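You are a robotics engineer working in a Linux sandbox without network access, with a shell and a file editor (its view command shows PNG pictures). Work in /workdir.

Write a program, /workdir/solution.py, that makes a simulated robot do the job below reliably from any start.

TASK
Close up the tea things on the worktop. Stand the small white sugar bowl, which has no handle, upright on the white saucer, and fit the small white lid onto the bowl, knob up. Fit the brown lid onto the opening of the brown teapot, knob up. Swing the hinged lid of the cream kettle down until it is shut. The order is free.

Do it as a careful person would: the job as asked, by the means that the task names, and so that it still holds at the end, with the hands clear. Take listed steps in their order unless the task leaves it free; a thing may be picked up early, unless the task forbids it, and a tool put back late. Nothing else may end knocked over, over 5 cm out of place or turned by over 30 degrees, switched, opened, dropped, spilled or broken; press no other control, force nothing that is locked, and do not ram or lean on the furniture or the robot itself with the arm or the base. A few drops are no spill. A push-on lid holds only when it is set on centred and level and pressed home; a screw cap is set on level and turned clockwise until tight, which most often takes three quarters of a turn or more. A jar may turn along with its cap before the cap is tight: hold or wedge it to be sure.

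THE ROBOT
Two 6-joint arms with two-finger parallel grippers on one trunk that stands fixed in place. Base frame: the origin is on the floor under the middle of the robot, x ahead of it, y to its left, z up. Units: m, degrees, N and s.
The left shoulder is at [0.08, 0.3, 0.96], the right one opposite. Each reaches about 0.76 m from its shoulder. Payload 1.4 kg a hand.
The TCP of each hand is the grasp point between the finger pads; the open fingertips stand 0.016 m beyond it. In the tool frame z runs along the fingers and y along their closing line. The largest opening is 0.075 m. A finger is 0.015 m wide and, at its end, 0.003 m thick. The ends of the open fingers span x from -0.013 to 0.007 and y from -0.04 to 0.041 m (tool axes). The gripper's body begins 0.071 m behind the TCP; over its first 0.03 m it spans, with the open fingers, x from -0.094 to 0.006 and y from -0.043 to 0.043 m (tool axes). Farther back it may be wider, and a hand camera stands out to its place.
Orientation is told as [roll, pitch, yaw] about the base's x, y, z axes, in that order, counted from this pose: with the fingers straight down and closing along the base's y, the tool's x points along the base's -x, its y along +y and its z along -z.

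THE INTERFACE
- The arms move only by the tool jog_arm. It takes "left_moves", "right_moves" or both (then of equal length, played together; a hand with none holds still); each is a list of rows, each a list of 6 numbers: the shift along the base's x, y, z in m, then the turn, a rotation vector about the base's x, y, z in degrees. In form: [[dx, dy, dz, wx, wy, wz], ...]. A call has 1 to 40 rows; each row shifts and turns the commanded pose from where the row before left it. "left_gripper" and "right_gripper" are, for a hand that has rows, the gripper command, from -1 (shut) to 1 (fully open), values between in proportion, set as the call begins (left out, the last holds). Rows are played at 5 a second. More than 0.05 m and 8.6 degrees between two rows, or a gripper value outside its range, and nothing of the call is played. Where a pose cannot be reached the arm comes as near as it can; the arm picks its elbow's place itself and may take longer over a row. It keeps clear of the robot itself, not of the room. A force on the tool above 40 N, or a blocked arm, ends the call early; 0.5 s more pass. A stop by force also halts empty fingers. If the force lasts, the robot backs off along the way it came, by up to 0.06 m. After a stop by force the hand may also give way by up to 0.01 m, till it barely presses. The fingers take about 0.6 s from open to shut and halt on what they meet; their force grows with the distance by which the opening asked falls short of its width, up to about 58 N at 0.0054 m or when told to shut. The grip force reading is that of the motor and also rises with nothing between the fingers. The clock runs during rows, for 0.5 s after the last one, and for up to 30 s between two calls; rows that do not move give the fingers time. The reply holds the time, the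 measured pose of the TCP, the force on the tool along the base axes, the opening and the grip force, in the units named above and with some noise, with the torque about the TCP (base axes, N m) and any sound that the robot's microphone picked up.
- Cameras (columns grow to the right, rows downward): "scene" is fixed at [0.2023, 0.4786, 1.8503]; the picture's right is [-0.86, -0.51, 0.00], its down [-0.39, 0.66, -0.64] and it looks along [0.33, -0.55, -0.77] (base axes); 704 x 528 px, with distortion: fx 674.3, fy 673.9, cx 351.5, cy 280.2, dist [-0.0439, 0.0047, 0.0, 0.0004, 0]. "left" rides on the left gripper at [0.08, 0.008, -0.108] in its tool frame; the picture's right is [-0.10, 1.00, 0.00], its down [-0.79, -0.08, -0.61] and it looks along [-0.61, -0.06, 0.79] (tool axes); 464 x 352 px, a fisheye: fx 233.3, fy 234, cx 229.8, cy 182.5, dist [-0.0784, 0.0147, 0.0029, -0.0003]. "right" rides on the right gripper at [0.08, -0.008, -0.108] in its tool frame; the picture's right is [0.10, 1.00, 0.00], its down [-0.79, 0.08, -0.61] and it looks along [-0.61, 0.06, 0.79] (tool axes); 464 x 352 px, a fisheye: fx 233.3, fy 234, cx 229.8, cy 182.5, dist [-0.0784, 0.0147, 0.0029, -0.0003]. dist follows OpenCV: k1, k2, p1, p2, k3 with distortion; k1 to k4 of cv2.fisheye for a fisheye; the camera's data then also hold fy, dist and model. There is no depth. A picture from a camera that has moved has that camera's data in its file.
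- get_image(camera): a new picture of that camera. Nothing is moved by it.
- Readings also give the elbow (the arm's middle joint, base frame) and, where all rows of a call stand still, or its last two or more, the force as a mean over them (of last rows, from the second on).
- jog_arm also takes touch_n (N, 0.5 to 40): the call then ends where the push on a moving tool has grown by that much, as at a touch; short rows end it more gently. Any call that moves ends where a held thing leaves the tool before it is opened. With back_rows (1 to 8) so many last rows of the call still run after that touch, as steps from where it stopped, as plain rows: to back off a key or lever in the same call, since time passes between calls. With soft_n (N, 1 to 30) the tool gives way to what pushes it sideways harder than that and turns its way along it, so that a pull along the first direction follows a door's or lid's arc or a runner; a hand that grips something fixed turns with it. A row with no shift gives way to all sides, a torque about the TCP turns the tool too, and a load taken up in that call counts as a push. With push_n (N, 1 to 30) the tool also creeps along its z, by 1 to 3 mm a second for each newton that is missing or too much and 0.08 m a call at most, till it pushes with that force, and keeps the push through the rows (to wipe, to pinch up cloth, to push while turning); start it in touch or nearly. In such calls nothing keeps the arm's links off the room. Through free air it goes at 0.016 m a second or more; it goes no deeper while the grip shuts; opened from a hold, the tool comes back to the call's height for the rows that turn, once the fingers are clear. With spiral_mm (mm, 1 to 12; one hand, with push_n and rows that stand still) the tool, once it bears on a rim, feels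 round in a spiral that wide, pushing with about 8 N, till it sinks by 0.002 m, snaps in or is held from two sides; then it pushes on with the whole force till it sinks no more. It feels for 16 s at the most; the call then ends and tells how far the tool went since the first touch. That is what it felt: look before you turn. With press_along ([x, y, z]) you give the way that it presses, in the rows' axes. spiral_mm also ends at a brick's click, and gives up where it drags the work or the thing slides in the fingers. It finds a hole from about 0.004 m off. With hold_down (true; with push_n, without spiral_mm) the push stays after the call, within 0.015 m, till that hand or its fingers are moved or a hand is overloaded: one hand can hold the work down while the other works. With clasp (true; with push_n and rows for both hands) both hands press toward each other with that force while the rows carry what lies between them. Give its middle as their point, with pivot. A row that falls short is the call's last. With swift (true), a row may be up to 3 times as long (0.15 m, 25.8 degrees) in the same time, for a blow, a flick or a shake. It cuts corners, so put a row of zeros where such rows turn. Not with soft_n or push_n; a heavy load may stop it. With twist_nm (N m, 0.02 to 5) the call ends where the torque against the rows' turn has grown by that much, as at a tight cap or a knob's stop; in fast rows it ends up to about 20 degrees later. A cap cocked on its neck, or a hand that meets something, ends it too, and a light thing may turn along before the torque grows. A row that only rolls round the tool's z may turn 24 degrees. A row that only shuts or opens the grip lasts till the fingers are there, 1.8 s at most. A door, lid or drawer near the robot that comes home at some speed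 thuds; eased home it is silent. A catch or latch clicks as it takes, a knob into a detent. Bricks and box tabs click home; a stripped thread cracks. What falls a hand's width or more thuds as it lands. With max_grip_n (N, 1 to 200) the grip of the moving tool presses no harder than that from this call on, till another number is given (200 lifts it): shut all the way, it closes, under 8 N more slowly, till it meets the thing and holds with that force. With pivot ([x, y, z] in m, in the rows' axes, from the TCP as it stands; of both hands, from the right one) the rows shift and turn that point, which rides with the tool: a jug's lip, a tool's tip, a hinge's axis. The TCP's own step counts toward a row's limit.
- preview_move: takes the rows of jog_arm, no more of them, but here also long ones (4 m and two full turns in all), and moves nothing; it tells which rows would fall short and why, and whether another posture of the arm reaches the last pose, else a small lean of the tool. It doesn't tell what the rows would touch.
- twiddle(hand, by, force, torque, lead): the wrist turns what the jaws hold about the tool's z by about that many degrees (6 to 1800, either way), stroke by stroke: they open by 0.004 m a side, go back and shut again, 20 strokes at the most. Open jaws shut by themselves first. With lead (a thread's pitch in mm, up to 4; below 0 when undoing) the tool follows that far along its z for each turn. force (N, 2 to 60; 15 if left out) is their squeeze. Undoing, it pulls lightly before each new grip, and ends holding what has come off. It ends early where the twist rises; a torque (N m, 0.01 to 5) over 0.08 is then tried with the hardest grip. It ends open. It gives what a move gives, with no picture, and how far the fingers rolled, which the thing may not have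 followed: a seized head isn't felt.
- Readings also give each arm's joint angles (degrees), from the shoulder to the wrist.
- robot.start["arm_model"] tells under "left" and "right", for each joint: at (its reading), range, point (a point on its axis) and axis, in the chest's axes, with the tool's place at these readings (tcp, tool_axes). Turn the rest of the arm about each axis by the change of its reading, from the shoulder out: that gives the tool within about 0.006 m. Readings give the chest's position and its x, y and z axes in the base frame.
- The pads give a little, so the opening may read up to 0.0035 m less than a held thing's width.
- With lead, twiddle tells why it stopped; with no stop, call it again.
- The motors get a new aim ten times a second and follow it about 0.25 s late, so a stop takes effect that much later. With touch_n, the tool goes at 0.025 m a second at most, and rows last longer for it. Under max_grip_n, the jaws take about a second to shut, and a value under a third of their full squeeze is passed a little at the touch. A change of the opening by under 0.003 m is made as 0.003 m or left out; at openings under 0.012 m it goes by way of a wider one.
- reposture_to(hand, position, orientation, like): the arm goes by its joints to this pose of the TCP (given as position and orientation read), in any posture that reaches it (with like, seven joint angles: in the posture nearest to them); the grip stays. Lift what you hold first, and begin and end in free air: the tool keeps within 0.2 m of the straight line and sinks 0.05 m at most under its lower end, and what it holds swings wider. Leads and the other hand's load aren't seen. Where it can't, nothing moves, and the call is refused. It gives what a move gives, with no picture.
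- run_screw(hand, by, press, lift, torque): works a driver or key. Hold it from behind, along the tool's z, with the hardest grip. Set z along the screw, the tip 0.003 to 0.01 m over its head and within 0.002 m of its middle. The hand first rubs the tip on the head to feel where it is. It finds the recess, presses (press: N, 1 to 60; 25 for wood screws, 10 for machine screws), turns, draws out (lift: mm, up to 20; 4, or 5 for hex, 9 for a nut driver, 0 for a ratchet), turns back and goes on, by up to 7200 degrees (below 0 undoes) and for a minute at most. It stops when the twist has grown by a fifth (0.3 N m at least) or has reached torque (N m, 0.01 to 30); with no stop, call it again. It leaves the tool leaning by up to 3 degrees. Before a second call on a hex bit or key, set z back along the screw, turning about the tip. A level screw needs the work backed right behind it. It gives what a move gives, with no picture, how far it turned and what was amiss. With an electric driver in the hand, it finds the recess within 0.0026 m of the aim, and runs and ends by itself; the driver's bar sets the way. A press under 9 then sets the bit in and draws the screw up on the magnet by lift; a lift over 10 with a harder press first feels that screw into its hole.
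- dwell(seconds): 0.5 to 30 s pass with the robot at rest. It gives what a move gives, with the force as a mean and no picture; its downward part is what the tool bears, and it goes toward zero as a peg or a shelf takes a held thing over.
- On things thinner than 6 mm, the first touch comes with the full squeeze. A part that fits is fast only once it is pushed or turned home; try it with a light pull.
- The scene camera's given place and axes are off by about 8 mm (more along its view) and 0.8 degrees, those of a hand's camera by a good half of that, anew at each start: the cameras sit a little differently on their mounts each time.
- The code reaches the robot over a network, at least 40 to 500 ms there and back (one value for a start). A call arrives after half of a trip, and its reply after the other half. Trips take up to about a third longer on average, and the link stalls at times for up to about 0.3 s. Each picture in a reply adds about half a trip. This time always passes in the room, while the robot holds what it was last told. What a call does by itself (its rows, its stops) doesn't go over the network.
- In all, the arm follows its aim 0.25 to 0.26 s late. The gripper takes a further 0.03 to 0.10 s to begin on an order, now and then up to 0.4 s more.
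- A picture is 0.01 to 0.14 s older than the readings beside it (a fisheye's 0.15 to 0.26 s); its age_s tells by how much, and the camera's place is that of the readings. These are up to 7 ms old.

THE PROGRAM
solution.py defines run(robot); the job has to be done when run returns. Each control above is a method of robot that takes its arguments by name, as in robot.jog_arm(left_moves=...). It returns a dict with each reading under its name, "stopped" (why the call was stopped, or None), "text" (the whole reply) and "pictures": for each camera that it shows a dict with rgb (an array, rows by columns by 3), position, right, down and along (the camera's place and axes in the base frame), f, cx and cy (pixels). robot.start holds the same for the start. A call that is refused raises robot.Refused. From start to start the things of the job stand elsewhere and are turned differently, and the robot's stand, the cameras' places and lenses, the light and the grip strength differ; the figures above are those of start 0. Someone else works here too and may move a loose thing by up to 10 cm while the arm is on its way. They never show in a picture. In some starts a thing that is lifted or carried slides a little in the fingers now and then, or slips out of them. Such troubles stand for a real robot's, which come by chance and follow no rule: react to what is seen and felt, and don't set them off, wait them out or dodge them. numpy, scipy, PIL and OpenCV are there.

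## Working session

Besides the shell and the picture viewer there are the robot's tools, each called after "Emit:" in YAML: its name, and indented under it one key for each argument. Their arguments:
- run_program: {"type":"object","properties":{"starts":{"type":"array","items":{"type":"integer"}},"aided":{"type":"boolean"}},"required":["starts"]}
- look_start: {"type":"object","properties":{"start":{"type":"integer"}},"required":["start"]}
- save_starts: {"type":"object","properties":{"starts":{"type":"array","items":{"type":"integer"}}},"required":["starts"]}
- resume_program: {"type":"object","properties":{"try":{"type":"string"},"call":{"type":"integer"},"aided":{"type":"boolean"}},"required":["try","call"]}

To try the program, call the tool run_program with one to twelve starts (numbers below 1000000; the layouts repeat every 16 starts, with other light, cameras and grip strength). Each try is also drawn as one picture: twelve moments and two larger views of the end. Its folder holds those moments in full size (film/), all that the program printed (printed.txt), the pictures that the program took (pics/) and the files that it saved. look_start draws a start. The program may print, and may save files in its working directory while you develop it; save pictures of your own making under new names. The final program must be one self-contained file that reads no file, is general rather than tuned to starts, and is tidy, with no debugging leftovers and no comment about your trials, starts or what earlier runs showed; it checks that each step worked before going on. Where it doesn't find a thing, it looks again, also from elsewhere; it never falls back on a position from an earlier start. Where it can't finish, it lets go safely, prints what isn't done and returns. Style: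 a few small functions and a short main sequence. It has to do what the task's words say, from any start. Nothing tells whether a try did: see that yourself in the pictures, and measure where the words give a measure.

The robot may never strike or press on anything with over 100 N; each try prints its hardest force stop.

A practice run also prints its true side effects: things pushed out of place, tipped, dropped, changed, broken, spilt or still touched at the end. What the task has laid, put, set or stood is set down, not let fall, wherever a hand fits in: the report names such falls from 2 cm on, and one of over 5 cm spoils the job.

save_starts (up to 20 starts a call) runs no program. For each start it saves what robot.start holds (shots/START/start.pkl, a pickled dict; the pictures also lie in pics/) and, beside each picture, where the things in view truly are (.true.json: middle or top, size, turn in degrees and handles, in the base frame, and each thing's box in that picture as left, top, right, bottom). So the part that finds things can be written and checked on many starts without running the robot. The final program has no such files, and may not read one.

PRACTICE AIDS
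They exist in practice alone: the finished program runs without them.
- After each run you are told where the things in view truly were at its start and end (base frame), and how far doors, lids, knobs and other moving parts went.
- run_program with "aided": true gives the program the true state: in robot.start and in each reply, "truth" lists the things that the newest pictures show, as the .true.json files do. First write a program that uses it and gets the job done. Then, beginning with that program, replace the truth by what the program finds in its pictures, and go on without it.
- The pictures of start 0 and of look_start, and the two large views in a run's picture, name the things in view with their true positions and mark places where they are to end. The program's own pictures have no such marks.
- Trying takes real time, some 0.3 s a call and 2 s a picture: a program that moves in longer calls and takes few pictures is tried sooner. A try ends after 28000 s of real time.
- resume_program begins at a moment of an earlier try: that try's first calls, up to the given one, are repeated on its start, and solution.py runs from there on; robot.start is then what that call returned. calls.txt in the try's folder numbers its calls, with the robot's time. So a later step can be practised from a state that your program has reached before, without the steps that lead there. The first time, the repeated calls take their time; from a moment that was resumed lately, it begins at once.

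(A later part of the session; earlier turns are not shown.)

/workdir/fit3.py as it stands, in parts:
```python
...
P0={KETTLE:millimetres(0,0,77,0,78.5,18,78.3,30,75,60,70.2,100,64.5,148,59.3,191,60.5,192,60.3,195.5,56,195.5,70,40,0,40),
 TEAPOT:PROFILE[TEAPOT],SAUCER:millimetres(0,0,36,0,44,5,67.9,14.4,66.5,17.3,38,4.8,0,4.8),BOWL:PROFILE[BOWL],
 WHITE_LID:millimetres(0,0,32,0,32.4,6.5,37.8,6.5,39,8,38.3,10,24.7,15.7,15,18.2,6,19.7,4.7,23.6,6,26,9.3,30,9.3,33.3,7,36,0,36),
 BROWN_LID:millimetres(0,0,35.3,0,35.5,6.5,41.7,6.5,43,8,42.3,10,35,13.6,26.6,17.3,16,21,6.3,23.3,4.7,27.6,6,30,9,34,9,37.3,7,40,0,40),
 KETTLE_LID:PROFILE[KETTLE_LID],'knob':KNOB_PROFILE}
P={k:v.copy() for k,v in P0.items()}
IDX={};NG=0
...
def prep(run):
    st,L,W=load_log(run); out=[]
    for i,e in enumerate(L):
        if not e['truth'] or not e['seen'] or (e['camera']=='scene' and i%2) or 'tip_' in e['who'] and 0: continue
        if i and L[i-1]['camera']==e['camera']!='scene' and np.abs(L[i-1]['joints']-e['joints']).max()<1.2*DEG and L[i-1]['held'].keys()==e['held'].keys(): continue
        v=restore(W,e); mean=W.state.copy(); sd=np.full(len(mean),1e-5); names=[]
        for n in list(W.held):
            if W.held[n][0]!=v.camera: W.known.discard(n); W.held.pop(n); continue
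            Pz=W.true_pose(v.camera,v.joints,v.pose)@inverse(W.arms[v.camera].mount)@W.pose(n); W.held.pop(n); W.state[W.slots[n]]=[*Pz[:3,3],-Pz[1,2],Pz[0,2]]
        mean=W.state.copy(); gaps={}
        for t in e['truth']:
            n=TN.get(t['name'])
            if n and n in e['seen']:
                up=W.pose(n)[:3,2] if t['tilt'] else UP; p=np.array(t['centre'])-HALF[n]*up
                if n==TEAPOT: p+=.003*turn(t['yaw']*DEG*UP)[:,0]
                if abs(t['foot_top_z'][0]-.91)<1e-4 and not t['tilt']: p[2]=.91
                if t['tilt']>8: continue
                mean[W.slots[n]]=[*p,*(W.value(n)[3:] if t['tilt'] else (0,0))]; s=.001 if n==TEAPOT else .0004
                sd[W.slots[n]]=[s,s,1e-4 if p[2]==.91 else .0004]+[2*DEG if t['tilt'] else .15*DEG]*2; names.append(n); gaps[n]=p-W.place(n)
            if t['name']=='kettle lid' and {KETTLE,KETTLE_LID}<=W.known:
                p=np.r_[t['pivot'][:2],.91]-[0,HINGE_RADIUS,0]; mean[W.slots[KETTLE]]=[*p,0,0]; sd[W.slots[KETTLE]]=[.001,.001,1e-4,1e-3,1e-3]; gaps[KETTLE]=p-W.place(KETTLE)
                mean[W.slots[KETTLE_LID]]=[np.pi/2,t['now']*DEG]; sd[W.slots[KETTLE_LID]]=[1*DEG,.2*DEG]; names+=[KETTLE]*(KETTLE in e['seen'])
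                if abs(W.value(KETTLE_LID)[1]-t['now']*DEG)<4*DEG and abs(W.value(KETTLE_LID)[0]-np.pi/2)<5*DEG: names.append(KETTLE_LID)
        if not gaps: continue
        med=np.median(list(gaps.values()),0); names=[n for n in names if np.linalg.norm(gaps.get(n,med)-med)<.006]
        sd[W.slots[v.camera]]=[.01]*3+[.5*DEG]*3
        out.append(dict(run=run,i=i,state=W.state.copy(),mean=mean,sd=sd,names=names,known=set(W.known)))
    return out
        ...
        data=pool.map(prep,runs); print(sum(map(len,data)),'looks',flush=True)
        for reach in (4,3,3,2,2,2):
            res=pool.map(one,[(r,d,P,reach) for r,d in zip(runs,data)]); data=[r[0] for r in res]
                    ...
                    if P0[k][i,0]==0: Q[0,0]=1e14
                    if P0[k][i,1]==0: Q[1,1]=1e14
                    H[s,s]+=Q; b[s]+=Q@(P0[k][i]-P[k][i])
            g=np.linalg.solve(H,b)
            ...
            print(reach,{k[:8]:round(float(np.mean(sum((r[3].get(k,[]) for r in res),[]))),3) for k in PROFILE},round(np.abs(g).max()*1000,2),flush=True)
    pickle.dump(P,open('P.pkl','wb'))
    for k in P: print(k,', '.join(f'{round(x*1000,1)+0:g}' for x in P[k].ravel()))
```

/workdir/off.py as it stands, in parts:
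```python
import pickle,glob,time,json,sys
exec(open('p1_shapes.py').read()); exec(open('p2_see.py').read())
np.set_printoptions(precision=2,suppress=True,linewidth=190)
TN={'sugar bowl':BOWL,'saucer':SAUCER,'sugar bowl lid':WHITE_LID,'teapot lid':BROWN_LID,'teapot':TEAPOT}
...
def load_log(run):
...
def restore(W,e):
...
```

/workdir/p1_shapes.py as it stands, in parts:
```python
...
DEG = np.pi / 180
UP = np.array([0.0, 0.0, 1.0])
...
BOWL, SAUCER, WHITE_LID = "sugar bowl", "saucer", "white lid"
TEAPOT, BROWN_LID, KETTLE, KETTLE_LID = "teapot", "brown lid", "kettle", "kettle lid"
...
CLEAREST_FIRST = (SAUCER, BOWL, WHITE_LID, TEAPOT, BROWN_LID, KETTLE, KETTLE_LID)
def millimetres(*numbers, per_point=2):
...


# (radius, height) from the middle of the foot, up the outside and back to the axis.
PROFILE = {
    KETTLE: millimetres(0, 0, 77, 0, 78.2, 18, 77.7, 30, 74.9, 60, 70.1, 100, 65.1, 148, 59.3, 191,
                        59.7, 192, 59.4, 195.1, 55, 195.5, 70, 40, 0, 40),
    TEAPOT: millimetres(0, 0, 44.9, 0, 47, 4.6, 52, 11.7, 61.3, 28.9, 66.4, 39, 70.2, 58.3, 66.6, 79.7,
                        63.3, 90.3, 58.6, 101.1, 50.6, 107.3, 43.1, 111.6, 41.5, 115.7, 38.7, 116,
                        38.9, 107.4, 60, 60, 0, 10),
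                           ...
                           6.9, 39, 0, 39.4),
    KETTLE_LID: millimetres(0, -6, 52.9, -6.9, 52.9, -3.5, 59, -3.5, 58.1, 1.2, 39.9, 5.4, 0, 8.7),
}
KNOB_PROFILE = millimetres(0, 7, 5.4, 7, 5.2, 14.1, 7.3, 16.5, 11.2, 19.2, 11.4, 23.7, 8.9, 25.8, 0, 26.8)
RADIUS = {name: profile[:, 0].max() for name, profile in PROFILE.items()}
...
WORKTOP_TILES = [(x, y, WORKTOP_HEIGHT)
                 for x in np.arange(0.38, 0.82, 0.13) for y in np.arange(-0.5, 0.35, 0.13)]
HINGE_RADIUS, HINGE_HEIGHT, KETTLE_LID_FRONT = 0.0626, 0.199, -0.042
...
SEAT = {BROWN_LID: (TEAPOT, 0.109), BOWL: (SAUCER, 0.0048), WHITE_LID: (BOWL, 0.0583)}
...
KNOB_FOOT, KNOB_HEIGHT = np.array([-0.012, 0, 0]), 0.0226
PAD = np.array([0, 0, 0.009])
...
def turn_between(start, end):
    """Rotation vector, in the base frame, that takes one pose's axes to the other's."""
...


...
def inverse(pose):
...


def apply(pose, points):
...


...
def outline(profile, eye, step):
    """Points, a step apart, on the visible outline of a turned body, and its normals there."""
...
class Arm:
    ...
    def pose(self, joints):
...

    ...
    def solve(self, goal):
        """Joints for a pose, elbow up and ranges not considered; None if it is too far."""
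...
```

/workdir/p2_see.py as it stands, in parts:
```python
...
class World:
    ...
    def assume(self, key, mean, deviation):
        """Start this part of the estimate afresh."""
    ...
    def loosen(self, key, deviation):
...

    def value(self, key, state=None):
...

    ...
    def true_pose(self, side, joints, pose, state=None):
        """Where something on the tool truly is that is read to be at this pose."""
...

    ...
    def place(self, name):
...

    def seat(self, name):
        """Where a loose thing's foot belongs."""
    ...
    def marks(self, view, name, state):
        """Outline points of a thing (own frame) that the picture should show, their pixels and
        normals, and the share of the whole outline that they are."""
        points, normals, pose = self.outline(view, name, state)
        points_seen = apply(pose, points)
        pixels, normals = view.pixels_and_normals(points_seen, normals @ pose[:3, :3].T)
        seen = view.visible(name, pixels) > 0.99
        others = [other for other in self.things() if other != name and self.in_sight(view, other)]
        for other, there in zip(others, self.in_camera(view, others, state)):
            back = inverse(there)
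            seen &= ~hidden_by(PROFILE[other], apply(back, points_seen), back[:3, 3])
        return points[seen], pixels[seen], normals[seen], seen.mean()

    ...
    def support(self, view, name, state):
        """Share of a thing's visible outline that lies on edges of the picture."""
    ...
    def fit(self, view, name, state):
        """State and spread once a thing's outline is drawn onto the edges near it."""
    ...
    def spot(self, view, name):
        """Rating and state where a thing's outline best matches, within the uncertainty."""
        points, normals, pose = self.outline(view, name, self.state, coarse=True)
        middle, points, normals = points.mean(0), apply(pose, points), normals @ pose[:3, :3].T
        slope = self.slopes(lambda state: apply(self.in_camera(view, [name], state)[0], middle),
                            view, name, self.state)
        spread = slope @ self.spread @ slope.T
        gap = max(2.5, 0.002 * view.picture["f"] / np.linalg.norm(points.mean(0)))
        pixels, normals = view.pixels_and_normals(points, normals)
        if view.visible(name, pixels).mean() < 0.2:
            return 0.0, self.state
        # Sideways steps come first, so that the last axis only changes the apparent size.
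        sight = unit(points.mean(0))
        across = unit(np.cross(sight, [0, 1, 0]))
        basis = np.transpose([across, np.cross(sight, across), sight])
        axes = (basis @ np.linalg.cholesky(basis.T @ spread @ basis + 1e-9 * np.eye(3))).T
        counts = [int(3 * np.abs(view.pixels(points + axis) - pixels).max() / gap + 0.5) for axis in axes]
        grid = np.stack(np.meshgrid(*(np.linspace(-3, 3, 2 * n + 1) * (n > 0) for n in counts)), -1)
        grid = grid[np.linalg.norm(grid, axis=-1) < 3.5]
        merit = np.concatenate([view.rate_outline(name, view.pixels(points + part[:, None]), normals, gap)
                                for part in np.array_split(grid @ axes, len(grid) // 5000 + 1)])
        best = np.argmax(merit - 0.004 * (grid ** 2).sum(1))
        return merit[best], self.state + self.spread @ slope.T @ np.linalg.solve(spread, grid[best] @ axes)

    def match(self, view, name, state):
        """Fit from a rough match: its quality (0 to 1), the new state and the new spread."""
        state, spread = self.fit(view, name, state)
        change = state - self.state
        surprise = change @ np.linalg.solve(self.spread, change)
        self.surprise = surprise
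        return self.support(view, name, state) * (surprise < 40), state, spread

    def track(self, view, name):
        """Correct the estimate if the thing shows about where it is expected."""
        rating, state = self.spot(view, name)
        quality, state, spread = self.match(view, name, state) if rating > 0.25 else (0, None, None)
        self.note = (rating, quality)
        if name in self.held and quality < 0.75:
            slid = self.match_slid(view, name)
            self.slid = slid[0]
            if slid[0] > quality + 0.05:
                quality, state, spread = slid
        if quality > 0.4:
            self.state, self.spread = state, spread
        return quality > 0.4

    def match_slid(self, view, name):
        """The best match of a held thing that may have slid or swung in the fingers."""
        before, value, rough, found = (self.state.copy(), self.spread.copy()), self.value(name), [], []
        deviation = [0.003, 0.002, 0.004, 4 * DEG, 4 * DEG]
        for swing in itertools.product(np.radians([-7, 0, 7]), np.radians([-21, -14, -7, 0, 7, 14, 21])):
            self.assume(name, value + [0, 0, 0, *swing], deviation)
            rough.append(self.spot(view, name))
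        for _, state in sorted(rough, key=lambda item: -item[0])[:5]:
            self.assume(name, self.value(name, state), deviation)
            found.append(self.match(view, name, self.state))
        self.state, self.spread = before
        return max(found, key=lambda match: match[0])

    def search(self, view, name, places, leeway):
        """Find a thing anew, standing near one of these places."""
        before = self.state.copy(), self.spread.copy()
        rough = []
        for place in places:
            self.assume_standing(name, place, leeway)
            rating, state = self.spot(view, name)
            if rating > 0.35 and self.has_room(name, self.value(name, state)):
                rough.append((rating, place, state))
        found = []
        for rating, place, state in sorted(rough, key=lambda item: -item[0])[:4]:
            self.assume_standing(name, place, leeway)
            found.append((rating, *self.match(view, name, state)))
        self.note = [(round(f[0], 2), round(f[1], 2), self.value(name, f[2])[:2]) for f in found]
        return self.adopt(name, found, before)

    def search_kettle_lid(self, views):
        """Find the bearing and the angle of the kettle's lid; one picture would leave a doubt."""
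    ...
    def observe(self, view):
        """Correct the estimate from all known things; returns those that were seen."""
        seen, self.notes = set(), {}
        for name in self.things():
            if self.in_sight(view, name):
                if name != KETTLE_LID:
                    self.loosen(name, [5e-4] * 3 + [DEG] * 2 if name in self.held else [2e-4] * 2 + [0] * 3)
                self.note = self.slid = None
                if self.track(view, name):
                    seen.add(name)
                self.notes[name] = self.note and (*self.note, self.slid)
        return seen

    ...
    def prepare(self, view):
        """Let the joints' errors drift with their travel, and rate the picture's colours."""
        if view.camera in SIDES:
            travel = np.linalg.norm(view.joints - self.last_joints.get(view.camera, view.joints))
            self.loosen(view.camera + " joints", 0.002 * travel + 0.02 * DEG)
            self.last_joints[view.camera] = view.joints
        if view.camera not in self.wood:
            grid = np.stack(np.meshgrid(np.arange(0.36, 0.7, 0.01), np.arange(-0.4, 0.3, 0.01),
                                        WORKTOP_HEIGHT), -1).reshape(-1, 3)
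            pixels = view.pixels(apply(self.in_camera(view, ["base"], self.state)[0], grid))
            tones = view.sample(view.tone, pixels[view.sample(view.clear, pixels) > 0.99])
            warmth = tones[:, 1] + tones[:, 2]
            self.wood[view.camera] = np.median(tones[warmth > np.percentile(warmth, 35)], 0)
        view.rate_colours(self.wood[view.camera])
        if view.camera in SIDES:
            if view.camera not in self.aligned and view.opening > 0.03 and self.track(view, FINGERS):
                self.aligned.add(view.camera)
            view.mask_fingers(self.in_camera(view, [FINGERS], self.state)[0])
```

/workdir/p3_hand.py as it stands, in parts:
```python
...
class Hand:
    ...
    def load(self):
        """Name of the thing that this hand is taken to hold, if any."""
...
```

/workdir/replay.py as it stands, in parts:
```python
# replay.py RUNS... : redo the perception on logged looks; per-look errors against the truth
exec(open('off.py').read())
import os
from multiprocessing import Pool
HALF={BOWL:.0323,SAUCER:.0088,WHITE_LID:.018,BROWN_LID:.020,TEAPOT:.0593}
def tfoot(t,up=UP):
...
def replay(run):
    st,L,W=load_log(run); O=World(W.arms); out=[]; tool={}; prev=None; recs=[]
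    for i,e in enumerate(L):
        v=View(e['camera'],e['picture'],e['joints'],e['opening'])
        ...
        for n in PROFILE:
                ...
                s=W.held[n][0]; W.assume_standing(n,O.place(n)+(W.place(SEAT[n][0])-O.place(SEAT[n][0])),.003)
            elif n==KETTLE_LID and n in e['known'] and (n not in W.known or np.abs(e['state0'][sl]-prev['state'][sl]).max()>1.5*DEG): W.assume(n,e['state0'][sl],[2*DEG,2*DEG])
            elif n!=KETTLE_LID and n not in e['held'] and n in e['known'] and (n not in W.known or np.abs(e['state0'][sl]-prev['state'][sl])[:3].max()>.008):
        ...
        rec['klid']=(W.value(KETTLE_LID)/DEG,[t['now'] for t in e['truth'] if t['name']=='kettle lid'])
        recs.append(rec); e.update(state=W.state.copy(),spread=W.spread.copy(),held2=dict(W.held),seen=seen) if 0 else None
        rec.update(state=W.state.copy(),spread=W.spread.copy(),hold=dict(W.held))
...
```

View /workdir/v/a.png

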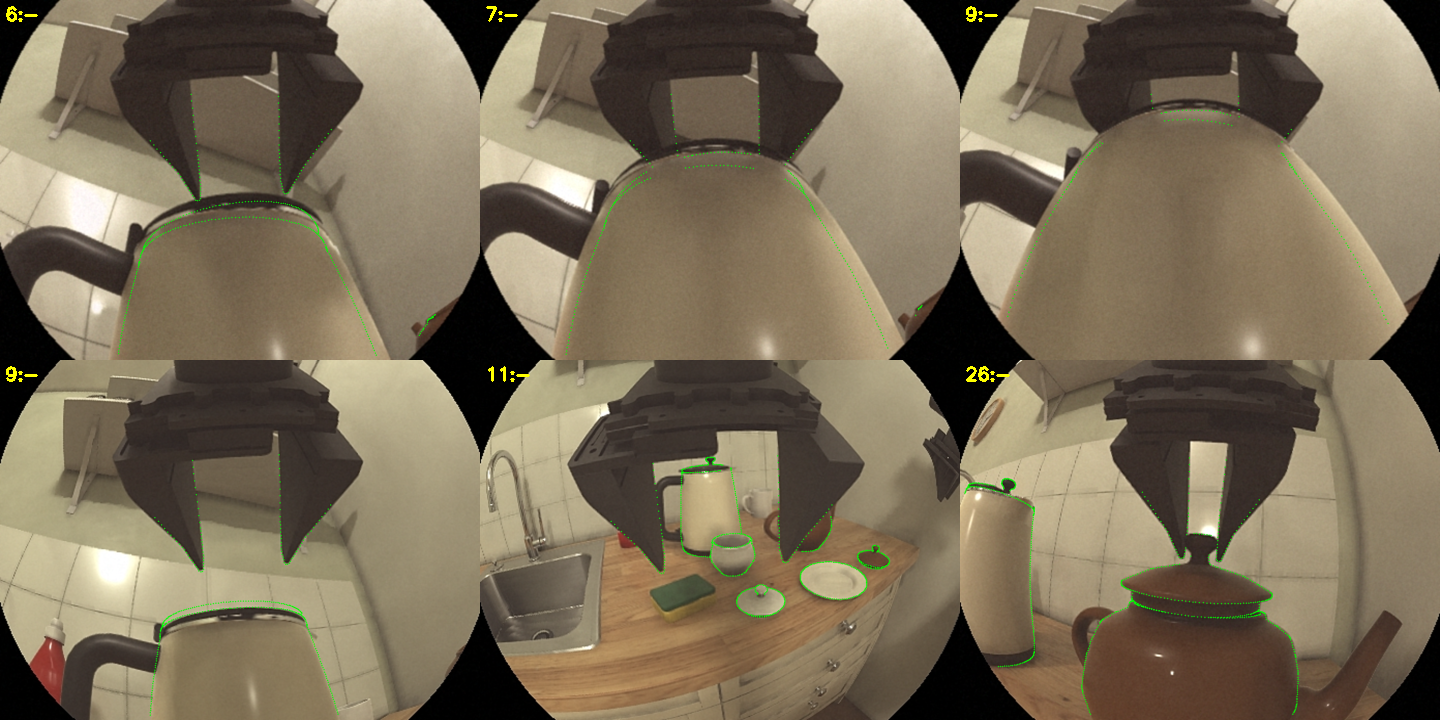

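```bash
cd /workdir; cat > t25.py <<'EOF'
exec(open('off.py').read())
np.set_printoptions(precision=1)
R=pickle.load(open('replay.pkl','rb'))
for run,looks in (('021_start5',range(3,9)),('021_start0',range(5,11)),('021_start1',range(5,11)),('022_start2',range(5,11))):
    st,L,W=load_log(run)
    for i in looks:
        r=R[run][i]; v=restore(W,{**L[i],'state':r['state'],'spread':r['spread'],'held':r['hold']})
        if v.camera=='scene' or 'kettle' not in r['who']: continue
        tool=v.pose@inverse(W.arms[v.camera].mount); P0=W.true_pose(v.camera,v.joints,tool); sd=np.sqrt(np.diag(W.spread)[W.slots[KETTLE]][:3])*1000
        q0=[W.support(v,n,W.state) for n in (KETTLE,KETTLE_LID)]
        W.loosen(v.camera+' joints',.25*DEG); ok=[W.track(v,n) for n in (KETTLE_LID,KETTLE,KETTLE_LID)]
        P1=W.true_pose(v.camera,v.joints,tool); print(run[9:],i,r['who'][:5],'q',np.round(q0,2)*100,'->',np.round([W.support(v,n,W.state) for n in (KETTLE,KETTLE_LID)],2)*100,'hand moved',(P1-P0)[:3,3]*1000,turn_between(P0,P1)/DEG,'to knob',(apply(P1,PAD)-apply(W.pose(KETTLE_LID),KNOB_FOOT+KNOB_HEIGHT*UP))*1000,W.value(KETTLE_LID)/DEG)
EOF
python t25.py
```

```text
5 3 tip_k q [59. 62.] -> [37. 74.] hand moved [ 0.2 -0.3 -2.8] [ 0.2  0.4 -0.1] to knob [-190.8   22.7  -12.3] [86.6 83.5]
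5 4 tip_k q [66. 45.] -> [37. 54.] hand moved [ 0.4 -0.4 -3.2] [ 0.2  0.4 -0.1] to knob [-117.6   18.8    7.2] [86.1 83. ]
5 5 latch q [36. 54.] -> [49. 69.] hand moved [-1.3 -1.5 -2.4] [-0.2  0.6 -0.2] to knob [-81.   44.9   1.2] [90.6  6.4]
5 6 latch q [12. 42.] -> [12. 42.] hand moved [0. 0. 0.] [0. 0. 0.] to knob [-44.3  23.5   1.3] [90.1  7.3]
5 7 latch q [ 9. 13.] -> [48.  9.] hand moved [  0.1  -3.9 -11.3] [ 0.4  1.  -0.3] to knob [-22.4   6.9 -15.8] [90.1  7.3]
5 8 latch q [8. 4.] -> [8. 4.] hand moved [0. 0. 0.] [0. 0. 0.] to knob [-8.7  2.2 -6.1] [90.1  7.3]
0 5 latch q [58. 78.] -> [72. 88.] hand moved [-0.6 -0.  -0.5] [-0.2 -0.1 -0. ] to knob [-78.8  29.4   2.2] [90.1  2.9]
0 6 latch q [66. 88.] -> [73. 96.] hand moved [-0.1 -0.1 -0.1] [-0. -0.  0.] to knob [-42.5  17.3  16.6] [89.9  2.8]
0 7 latch q [68. 29.] -> [71. 37.] hand moved [-0.1  0.1  0.4] [-0.  0.  0.] to knob [-18.4   8.1   7.1] [89.9  2.8]
0 8 latch q [41. 27.] -> [45. 23.] hand moved [-0.1 -0.5 -0. ] [ 0.1 -0.  -0.1] to knob [-3.  -0.3 -0.4] [90.   2.8]
0 9 latch q [48.  5.] -> [80. 95.] hand moved [-1.1  0.9  4. ] [-0.3 -0.3  0.1] to knob [-76.4  29.5   5.1] [90.2  0.2]
1 5 latch q [58. 48.] -> [59. 52.] hand moved [ 0.  -0.8  0.1] [ 0.   0.2 -0.1] to knob [-82.4  37.6  21.8] [92.7  4.1]
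1 6 latch q [48. 39.] -> [74. 42.] hand moved [0.9 3.1 0.6] [ 0.1 -0.1  0.3] to knob [-51.9  29.6  30.1] [91.7  4.4]
1 7 latch q [17. 23.] -> [31. 47.] hand moved [-0.5  0.7 -1.4] [-0.2  0.5  0.1] to knob [-50.8  25.3  20. ] [91.3  4.2]
1 8 latch q [36. 34.] -> [21. 60.] hand moved [ 1.3 -0.4 -4.2] [-0.5  0.6  0.1] to knob [-28.2  14.3   2.1] [90.7  3.9]
1 9 latch q [ 4. 36.] -> [20. 63.] hand moved [-0.8 -7.3 -4.9] [ 0.2  0.2 -0.7] to knob [-15.2  -0.9  -5. ] [91.2  4.3]
1 10 latch q [23. 50.] -> [50. 58.] hand moved [ 1.  -0.1  0.5] [ 0.1 -0.  -0.1] to knob [-81.8  35.3  30.9] [91.3  0.7]
2 5 latch q [62. 87.] -> [60. 90.] hand moved [ 0.1  0.3 -0.1] [-0.1  0.   0.1] to knob [-72.9  33.2  23.7] [87.5  2.8]
2 6 latch q [65. 72.] -> [62. 77.] hand moved [ 0.2  0.1 -0.1] [-0.1 -0.   0. ] to knob [-41.7  19.6  24.4] [86.2  2.8]
2 7 latch q [66. 56.] -> [71. 73.] hand moved [0.  0.3 0. ] [-0.  0.  0.] to knob [-15.    7.3  12.5] [85.6  2.8]
2 8 latch q [71. 74.] -> [71. 74.] hand moved [-0.3 -0.1 -0.1] [ 0.2  0.  -0. ] to knob [-0.6  0.4  1.4] [86.6  2.8]
2 9 latch q [42. 88.] -> [48. 90.] hand moved [-0.7  0.6 -0. ] [0.  0.1 0. ] to knob [-77.2  35.   18. ] [87.8 -0.4]
```

```bash
cd /workdir; python show2.py 021_start5 1:- 3:kl 5:kl 021_start1 3:kl 5:kl 6:kl; python - <<'EOF'
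exec(open('/workdir/off.py').read())
np.set_printoptions(precision=1)
R=pickle.load(open('replay.pkl','rb')); st,L,W=load_log('021_start5')
for run in ('021_start5','021_start1'):
  for r in R[run][:7]:
    print(r['i'],r['cam'],{k[:3]+k[-1]:(int(v[0]*100),int(v[1]*100)) for k,v in r['notes'].items() if v and 'kettle' in k},r['state'][W.slots[KETTLE]][:3]*1000,r['klid'],r['state'][W.slots['left joints']]/DEG)
EOF
```

```text
0 scene {} [0. 0. 0.] (array([0., 0.]), [81.8]) [0. 0. 0. 0. 0. 0.]
1 left {'kete': (53, 62)} [716.3 -65.7 910.1] (array([0., 0.]), [81.8]) [ 0.2 -2.9  0.7 -1.7 -1.8  1.7]
2 right {'kete': (42, 39)} [720.9 -67.2 910.2] (array([0., 0.]), [81.8]) [ 0.3 -3.1  1.3 -2.5 -1.6  1.7]
3 left {'kete': (49, 60), 'ketd': (70, 61)} [716.7 -67.9 910.3] (array([85.9, 82.9]), [81.8]) [-0.  -1.6  0.4 -2.4 -2.3  0.6]
4 left {'kete': (47, 65), 'ketd': (58, 44)} [716.6 -67.9 910.4] (array([86., 83.]), [81.8]) [ 0.3 -1.5  0.4 -2.4 -2.1  0.8]
5 left {'kete': (37, 40), 'ketd': (34, 53)} [715.8 -67.4 910.5] (array([90.1,  7.3]), [2.8]) [ 0.7 -1.2  0.4 -2.4 -2.   1.3]
6 left {'kete': (31, 18), 'ketd': (15, 0)} [715.8 -67.4 910.5] (array([90.1,  7.3]), [2.8]) [ 0.7 -1.2  0.4 -2.4 -2.   1.3]
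0 scene {} [0. 0. 0.] (array([0., 0.]), [81.8]) [0. 0. 0. 0. 0. 0.]
1 left {'kete': (51, 65)} [725.8  30.8 910. ] (array([0., 0.]), [81.8]) [ 0.2  1.9 -1.1 -0.1 -1.5  0.6]
2 right {'kete': (20, 0)} [724.5  32.  910. ] (array([0., 0.]), [81.8]) [-0.2  1.9 -1.2  0.2 -1.5 -0.2]
3 left {'kete': (55, 44), 'ketd': (69, 62)} [720.7  33.2 910. ] (array([92.1, 86.2]), [81.8]) [-0.3  1.7 -1.4  0.2 -1.8 -0.9]
4 left {'kete': (41, 34), 'ketd': (69, 57)} [719.5  34.  910.1] (array([92.6, 86.2]), [81.8]) [-0.1  1.6 -1.3  0.3 -1.6 -0.7]
5 left {'kete': (33, 60), 'ketd': (84, 48)} [716.6  35.3 910. ] (array([92. ,  4.3]), [2.9]) [-0.4  1.5 -1.2  0.6 -1.9 -1.1]
6 left {'kete': (28, 48), 'ketd': (70, 38)} [714.6  36.8 910. ] (array([91.5,  4.4]), [2.9]) [-0.5  1.1 -0.9  0.8 -1.9 -1.2]
```

View /workdir/v/a.png

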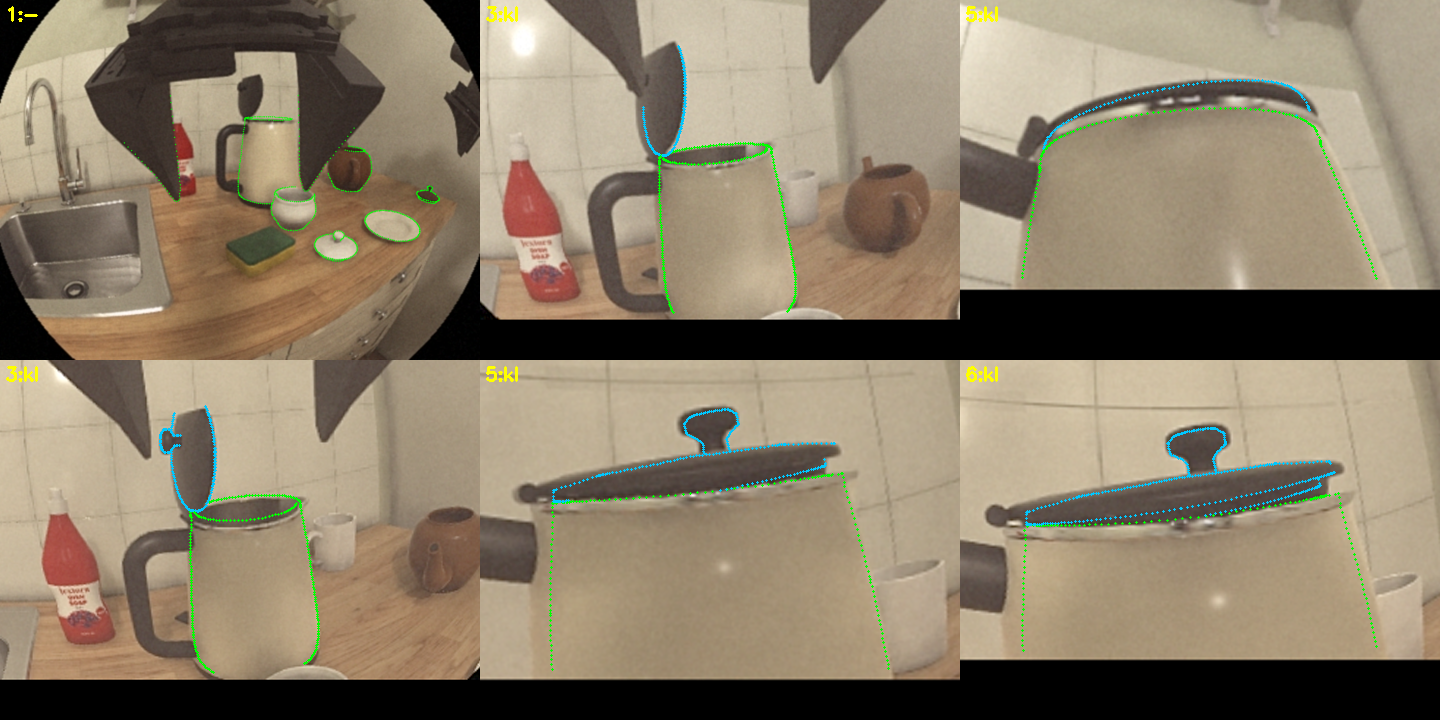

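```bash
cd /workdir; python - <<'EOF'
s=open('p1_shapes.py').read()
s=s.replace("KETTLE: millimetres(0, 0, 77, 0, 78.2, 18, 77.7, 30,","KETTLE: millimetres(0, 17, 78.2, 17, 77.7, 30,")
open('p1_shapes.py','w').write(s)
s=open('fit3.py').read()
a=s.index('P0={'); b=s.index('P={k:v.copy()')
s=s[:a]+"P0={**{k:v.copy() for k,v in PROFILE.items()},'knob':KNOB_PROFILE}\n"+s[b:]
s=s.replace("if P0[k][i,1]==0: Q[1,1]=1e14","if P0[k][i,1]==0: Q[1,1]=1e14\n                    if k==KETTLE and i==1: Q=np.eye(2)/.004**2")
s=s.replace("    pickle.dump(P,","    pickle.dump(P,")
s=s.replace("names=[n for n in names if np.linalg.norm(gaps.get(n,med)-med)<.006]","names=[n for n in names if np.linalg.norm(gaps.get(KETTLE if n==KETTLE_LID else n,med)-med)<.006]")
s=s.replace("for reach in (4,3,3,2,2,2)","for reach in (4,3,2,2)")
open('fit3.py','w').write(s)
EOF
export OMP_NUM_THREADS=1 OPENBLAS_NUM_THREADS=1; python fit3.py 021 022 | grep -i "kettle\|knob"
```

```text
4 {'kettle': 0.765, 'teapot': 0.799, 'saucer': 0.9, 'sugar bo': 0.832, 'white li': 0.854, 'brown li': 0.73, 'kettle l': 0.818} 0.91
3 {'kettle': 0.791, 'teapot': 0.807, 'saucer': 0.911, 'sugar bo': 0.843, 'white li': 0.864, 'brown li': 0.764, 'kettle l': 0.843} 0.41
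2 {'kettle': 0.799, 'teapot': 0.814, 'saucer': 0.913, 'sugar bo': 0.852, 'white li': 0.871, 'brown li': 0.77, 'kettle l': 0.849} 0.2
2 {'kettle': 0.8, 'teapot': 0.815, 'saucer': 0.914, 'sugar bo': 0.853, 'white li': 0.872, 'brown li': 0.774, 'kettle l': 0.851} 0.14
kettle 0, 17, 77.9, 16, 77.7, 30, 74.8, 60, 70.1, 100, 65.1, 148.1, 59.2, 191, 59.4, 192, 59.1, 195.5, 54.6, 195.7, 70, 40, 0, 40
kettle lid 0, -6, 52.6, -6.9, 52.8, -3.4, 58.7, -3.6, 57.9, 1.5, 40, 5.7, 0, 9
knob 0, 7, 5.6, 7, 5.1, 14.3, 7.1, 16.5, 11.2, 19.4, 11.5, 23.7, 9, 26, 0, 27.1
```

```bash
cd /workdir; python - <<'EOF'
s=open('p1_shapes.py').read()
a=s.index('    KETTLE: millimetres('); b=s.index('    TEAPOT: millimetres(')
s=s[:a]+'''    KETTLE: millimetres(0, 16, 77.9, 16, 77.7, 30, 74.8, 60, 70.1, 100, 65.1, 148, 59.2, 191,
                        59.1, 195.5, 54.6, 195.7, 70, 40, 0, 40),
'''+s[b:]
s=s.replace("millimetres(0, -6, 52.9, -6.9, 52.9, -3.5, 59, -3.5, 58.1, 1.2, 39.9, 5.4, 0, 8.7)","millimetres(0, -6.9, 52.7, -6.9, 52.8, -3.5, 58.7, -3.5, 57.9, 1.5, 40, 5.7, 0, 9)")
s=s.replace("millimetres(0, 7, 5.4, 7, 5.2, 14.1, 7.3, 16.5, 11.2, 19.2, 11.4, 23.7, 8.9, 25.8, 0, 26.8)","millimetres(0, 7, 5.6, 7, 5.1, 14.3, 7.1, 16.5, 11.2, 19.4, 11.5, 23.7, 9, 26, 0, 27.1)")
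s=s.replace("# (radius, height) from the middle of the foot, up the outside and back to the axis.","# (radius, height) from the middle of the foot, up the outside and back to the axis; the kettle\n# without its dark base.")
open('p1_shapes.py','w').write(s)

s=open('p2_see.py').read()
a=s.index('    def match(self, view, name, state):'); b=s.index('    def search(self, view, name, places, leeway):')
s=s[:a]+'''    def match(self, view, name, state):
        """Fit from a rough match: its quality (0 to 1), the new state and the new spread."""
        state, spread = self.fit(view, name, state)
        change = state - self.state
        surprise = change @ np.linalg.solve(self.spread, change)
        return self.support(view, name, state) * (surprise < 40), state, spread

    def track(self, view, name):
        """Correct the estimate if the thing shows about where it is expected."""
        rating, state = self.spot(view, name)
        quality, state, spread = self.match(view, name, state) if rating > 0.2 else (0, None, None)
        self.note = (rating, quality, None)
        if rating > 0.05 and quality < 0.75 and name in PROFILE:
            shifted = self.match_shifted(view, name)
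            self.note = (rating, quality, shifted[0])
            if shifted[0] > max(quality + 0.1, 0.6):
                quality, state, spread = shifted
        if quality > 0.42:
            self.state, self.spread = state, spread
        return quality > 0.42

    def match_shifted(self, view, name):
        """The best match of a thing that has been nudged, or has slid or swung in the fingers."""
        before, rough, found = (self.state.copy(), self.spread.copy()), [], []
        key = KETTLE if name == KETTLE_LID else name
        value, swings, deviation = self.value(key), [(0, 0)], [0.006, 0.006, 0, 0, 0]
        if name in self.held:
            swings = itertools.product(np.radians([-7, 0, 7]), np.radians(range(-21, 22, 7)))
            deviation = [0.003, 0.002, 0.004, 4 * DEG, 4 * DEG]
        self.loosen(key, deviation)
        for swing in swings:
            self.state[self.slots[key]] = value + [0, 0, 0, *swing]
            rough.append(self.spot(view, name))
        for rating, state in sorted(rough, key=lambda item: -item[0])[:5]:
            self.state[self.slots[key]] = self.value(key, state)
            found.append(self.match(view, name, state) if rating > 0.3 else (0, None, None))
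        self.state, self.spread = before
        return max(found, key=lambda match: match[0])

'''+s[b:]
s=s.replace('''                self.note = self.slid = None
''','').replace("self.notes[name] = self.note and (*self.note, self.slid)","self.notes[name] = self.note")
s=s.replace("0.002 * travel + 0.02 * DEG","DRIFT[0] * travel + DRIFT[1] * DEG")
s=s.replace('''        points, normals, pose = self.outline(view, name, self.state, coarse=True)
        middle,''','''        points, normals, pose = self.outline(view, name, self.state, coarse=True)
        if len(points) < 8:
            return 0.0, self.state
        middle,''')
s=s.replace('''        points, normals, pose = self.outline(view, name, state)
        points_seen''','''        points, normals, pose = self.outline(view, name, state)
        if len(points) == 0:
            return points, None, None, 0.0
        points_seen''')
s='import os\nDRIFT = eval(os.environ.get("DRIFT", "0.002, 0.02"))\n'+s
open('p2_see.py','w').write(s)

s=open('replay.py').read()
a=s.index("            elif n==KETTLE_LID and n in e['known']"); b=s.index("        T={TN")
s=s[:a]+'''            elif n==KETTLE_LID and n in e['known'] and n in W.known and abs(e['state0'][sl]-prev['state'][sl])[1]>1.5*DEG: W.assume(n,[W.value(n)[0],e['state0'][sl][1]],[2*DEG,2*DEG])
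        for n in CLEAREST_FIRST:
            sl=W.slots[n]
            if n not in e['known']: W.known.discard(n)
            elif n==KETTLE_LID and n not in W.known: W.search_kettle_lid(views[-3:]) or print(run,i,'kettle lid not found')
            elif n!=KETTLE_LID and n not in W.held and n not in prev['held'] and (n not in W.known or np.abs(e['state0'][sl]-prev['state'][sl])[:3].max()>.008):
                places=WORKTOP_TILES+([W.seat(n)] if n in SEAT and SEAT[n][0] in W.known else [])
                if not any(W.search(u,n,places,.03) for u in views[::-1][:3]): print(run,i,n,'not found',W.note)
        W.prepare(v); seen=W.observe(v); prev=e; views.append(v)
'''+s[b:]
s=s.replace("recs=[]\n","recs=[]; views=[]\n",1)
s=s.replace("        recs.append(rec);","        rec['kerr']=[(W.place(KETTLE)-W.place(BOWL)-np.r_[t['pivot'][:2],.91]+[0,HINGE_RADIUS,0]+tfoot(T[BOWL]))*1000 for t in e['truth'] if t['name']=='kettle lid' and BOWL in T and BOWL not in W.held and {BOWL,KETTLE}<=W.known]\n        recs.append(rec);")
s+='''    K=[r for recs in R for r in recs if 'kettle' in r['who'] and r['notes'].get(KETTLE_LID)]
    print('kettle step: lid seen',np.mean([KETTLE_LID in r['seen'] for r in K]).round(2),'kettle seen',np.mean([KETTLE in r['seen'] for r in K]).round(2),'angle err',np.round([max([abs(r['klid'][0][1]-r['klid'][1][0]) for r in recs if 'kettle' in r['who'] and r['klid'][1]]) for recs in R],1))
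    print('kettle err at 3rd look',[[r['kerr'][0][:2].round().tolist() for r in recs[2:] if r['kerr']][:1] for recs in R])
    A=[v for recs in R for r in recs for v in r['notes'].values() if v and v[0]>.2]; print('mean quality',np.mean([max(v[1],v[2] or 0) for v in A]).round(4),'shifted',sum(v[2] is not None and v[2]>max(v[1]+.1,.6) for v in A),'of',len(A))
'''
open('replay.py','w').write(s)
EOF
export OMP_NUM_THREADS=1 OPENBLAS_NUM_THREADS=1; time python replay.py 021 022;  DRIFT="0.004,0.05" python replay.py 021 022
```

```text
021_start1 3 kettle lid not found
022_start3 3 kettle lid not found
brown lid held near 59 mean [ 0.9  0.2 -0.7  0.3] sd [0.6 0.7 0.4 0.5] worst [ 2.2  0.1 -0.7  0.6] ('0211', 22)
brown lid seated 532 mean [ 0.9 -0.3 -0.8  0.8] sd [1.7 1.  0.3 0.3] worst [-8.5  1.4 -0.8  0.8] ('0215', 73)
sugar bowl held near 51 mean [ 0.2  0.3  0.6 -0. ] sd [0.6 0.4 0.5 0.3] worst [ 1.7  0.7 -0.6  0.3] ('0215', 67)
sugar bowl seated 292 mean [0.1 0.1 0.7 0.3] sd [0.4 0.3 0.2 0.1] worst [-0.2  1.1  1.7  0.2] ('0211', 50)
white lid held near 108 mean [ 0.5 -0.  -0.7 -0.3] sd [0.4 0.5 0.5 0.6] worst [ 0.7  0.8 -0.3 -2.6] ('0211', 74)
white lid seated 35 mean [ 0.2 -0.6 -0.3  0.7] sd [0.5 0.5 0.3 0.1] worst [ 0.1 -1.3 -0.8  0.8] ('0227', 67)
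kettle step: lid seen 0.82 kettle seen 0.86 angle err [ 1.1 81.8  0.5  0.2 81.8  0.3  0.6  0.2  0.4]
kettle err at 3rd look [[[-1.0, 2.0]], [[0.0, 0.0]], [[1.0, 2.0]], [[-1.0, 1.0]], [[-1.0, 0.0]], [[-1.0, 1.0]], [[-1.0, 1.0]], [[-1.0, 0.0]], [[-0.0, -0.0]]]
mean quality 0.7928 shifted 53 of 4080
brown lid held near 59 mean [ 1.   0.2 -0.7  0.2] sd [0.6 0.6 0.4 0.6] worst [ 2.4  0.1 -0.8  0.6] ('0211', 22)
brown lid seated 532 mean [ 1.2 -0.4 -0.8  0.9] sd [1.  0.9 0.2 0.3] worst [ 5.5 -0.5 -0.9  0.4] ('0215', 54)
sugar bowl held near 51 mean [0.3 0.1 0.3 0. ] sd [0.6 0.3 0.5 0.4] worst [ 1.6  0.6 -0.4  0.4] ('0215', 67)
sugar bowl seated 292 mean [0.1 0.  0.6 0.2] sd [0.4 0.3 0.2 0.1] worst [-0.1  0.9  1.4  0.1] ('0211', 52)
white lid held near 108 mean [ 0.5 -0.1 -0.7 -0.3] sd [0.4 0.5 0.5 0.6] worst [ 0.7  0.7 -0.2 -2.6] ('0211', 74)
white lid seated 35 mean [ 0.2 -0.6 -0.3  0.7] sd [0.5 0.5 0.4 0.2] worst [ 0.5 -1.3 -0.7  0.8] ('0210', 70)
kettle step: lid seen 0.8 kettle seen 0.9 angle err [ 1.1 81.8  0.5  0.2 81.8  0.2  0.7  0.3  0.4]
kettle err at 3rd look [[[-1.0, 2.0]], [[0.0, 0.0]], [[1.0, 2.0]], [[-1.0, 1.0]], [[-1.0, 0.0]], [[-1.0, 1.0]], [[-1.0, 1.0]], [[-1.0, 0.0]], [[-0.0, -0.0]]]
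mean quality 0.7925 shifted 37 of 4020
real	2m15.536s
user	4m18.571s
sys	0m3.076s
```

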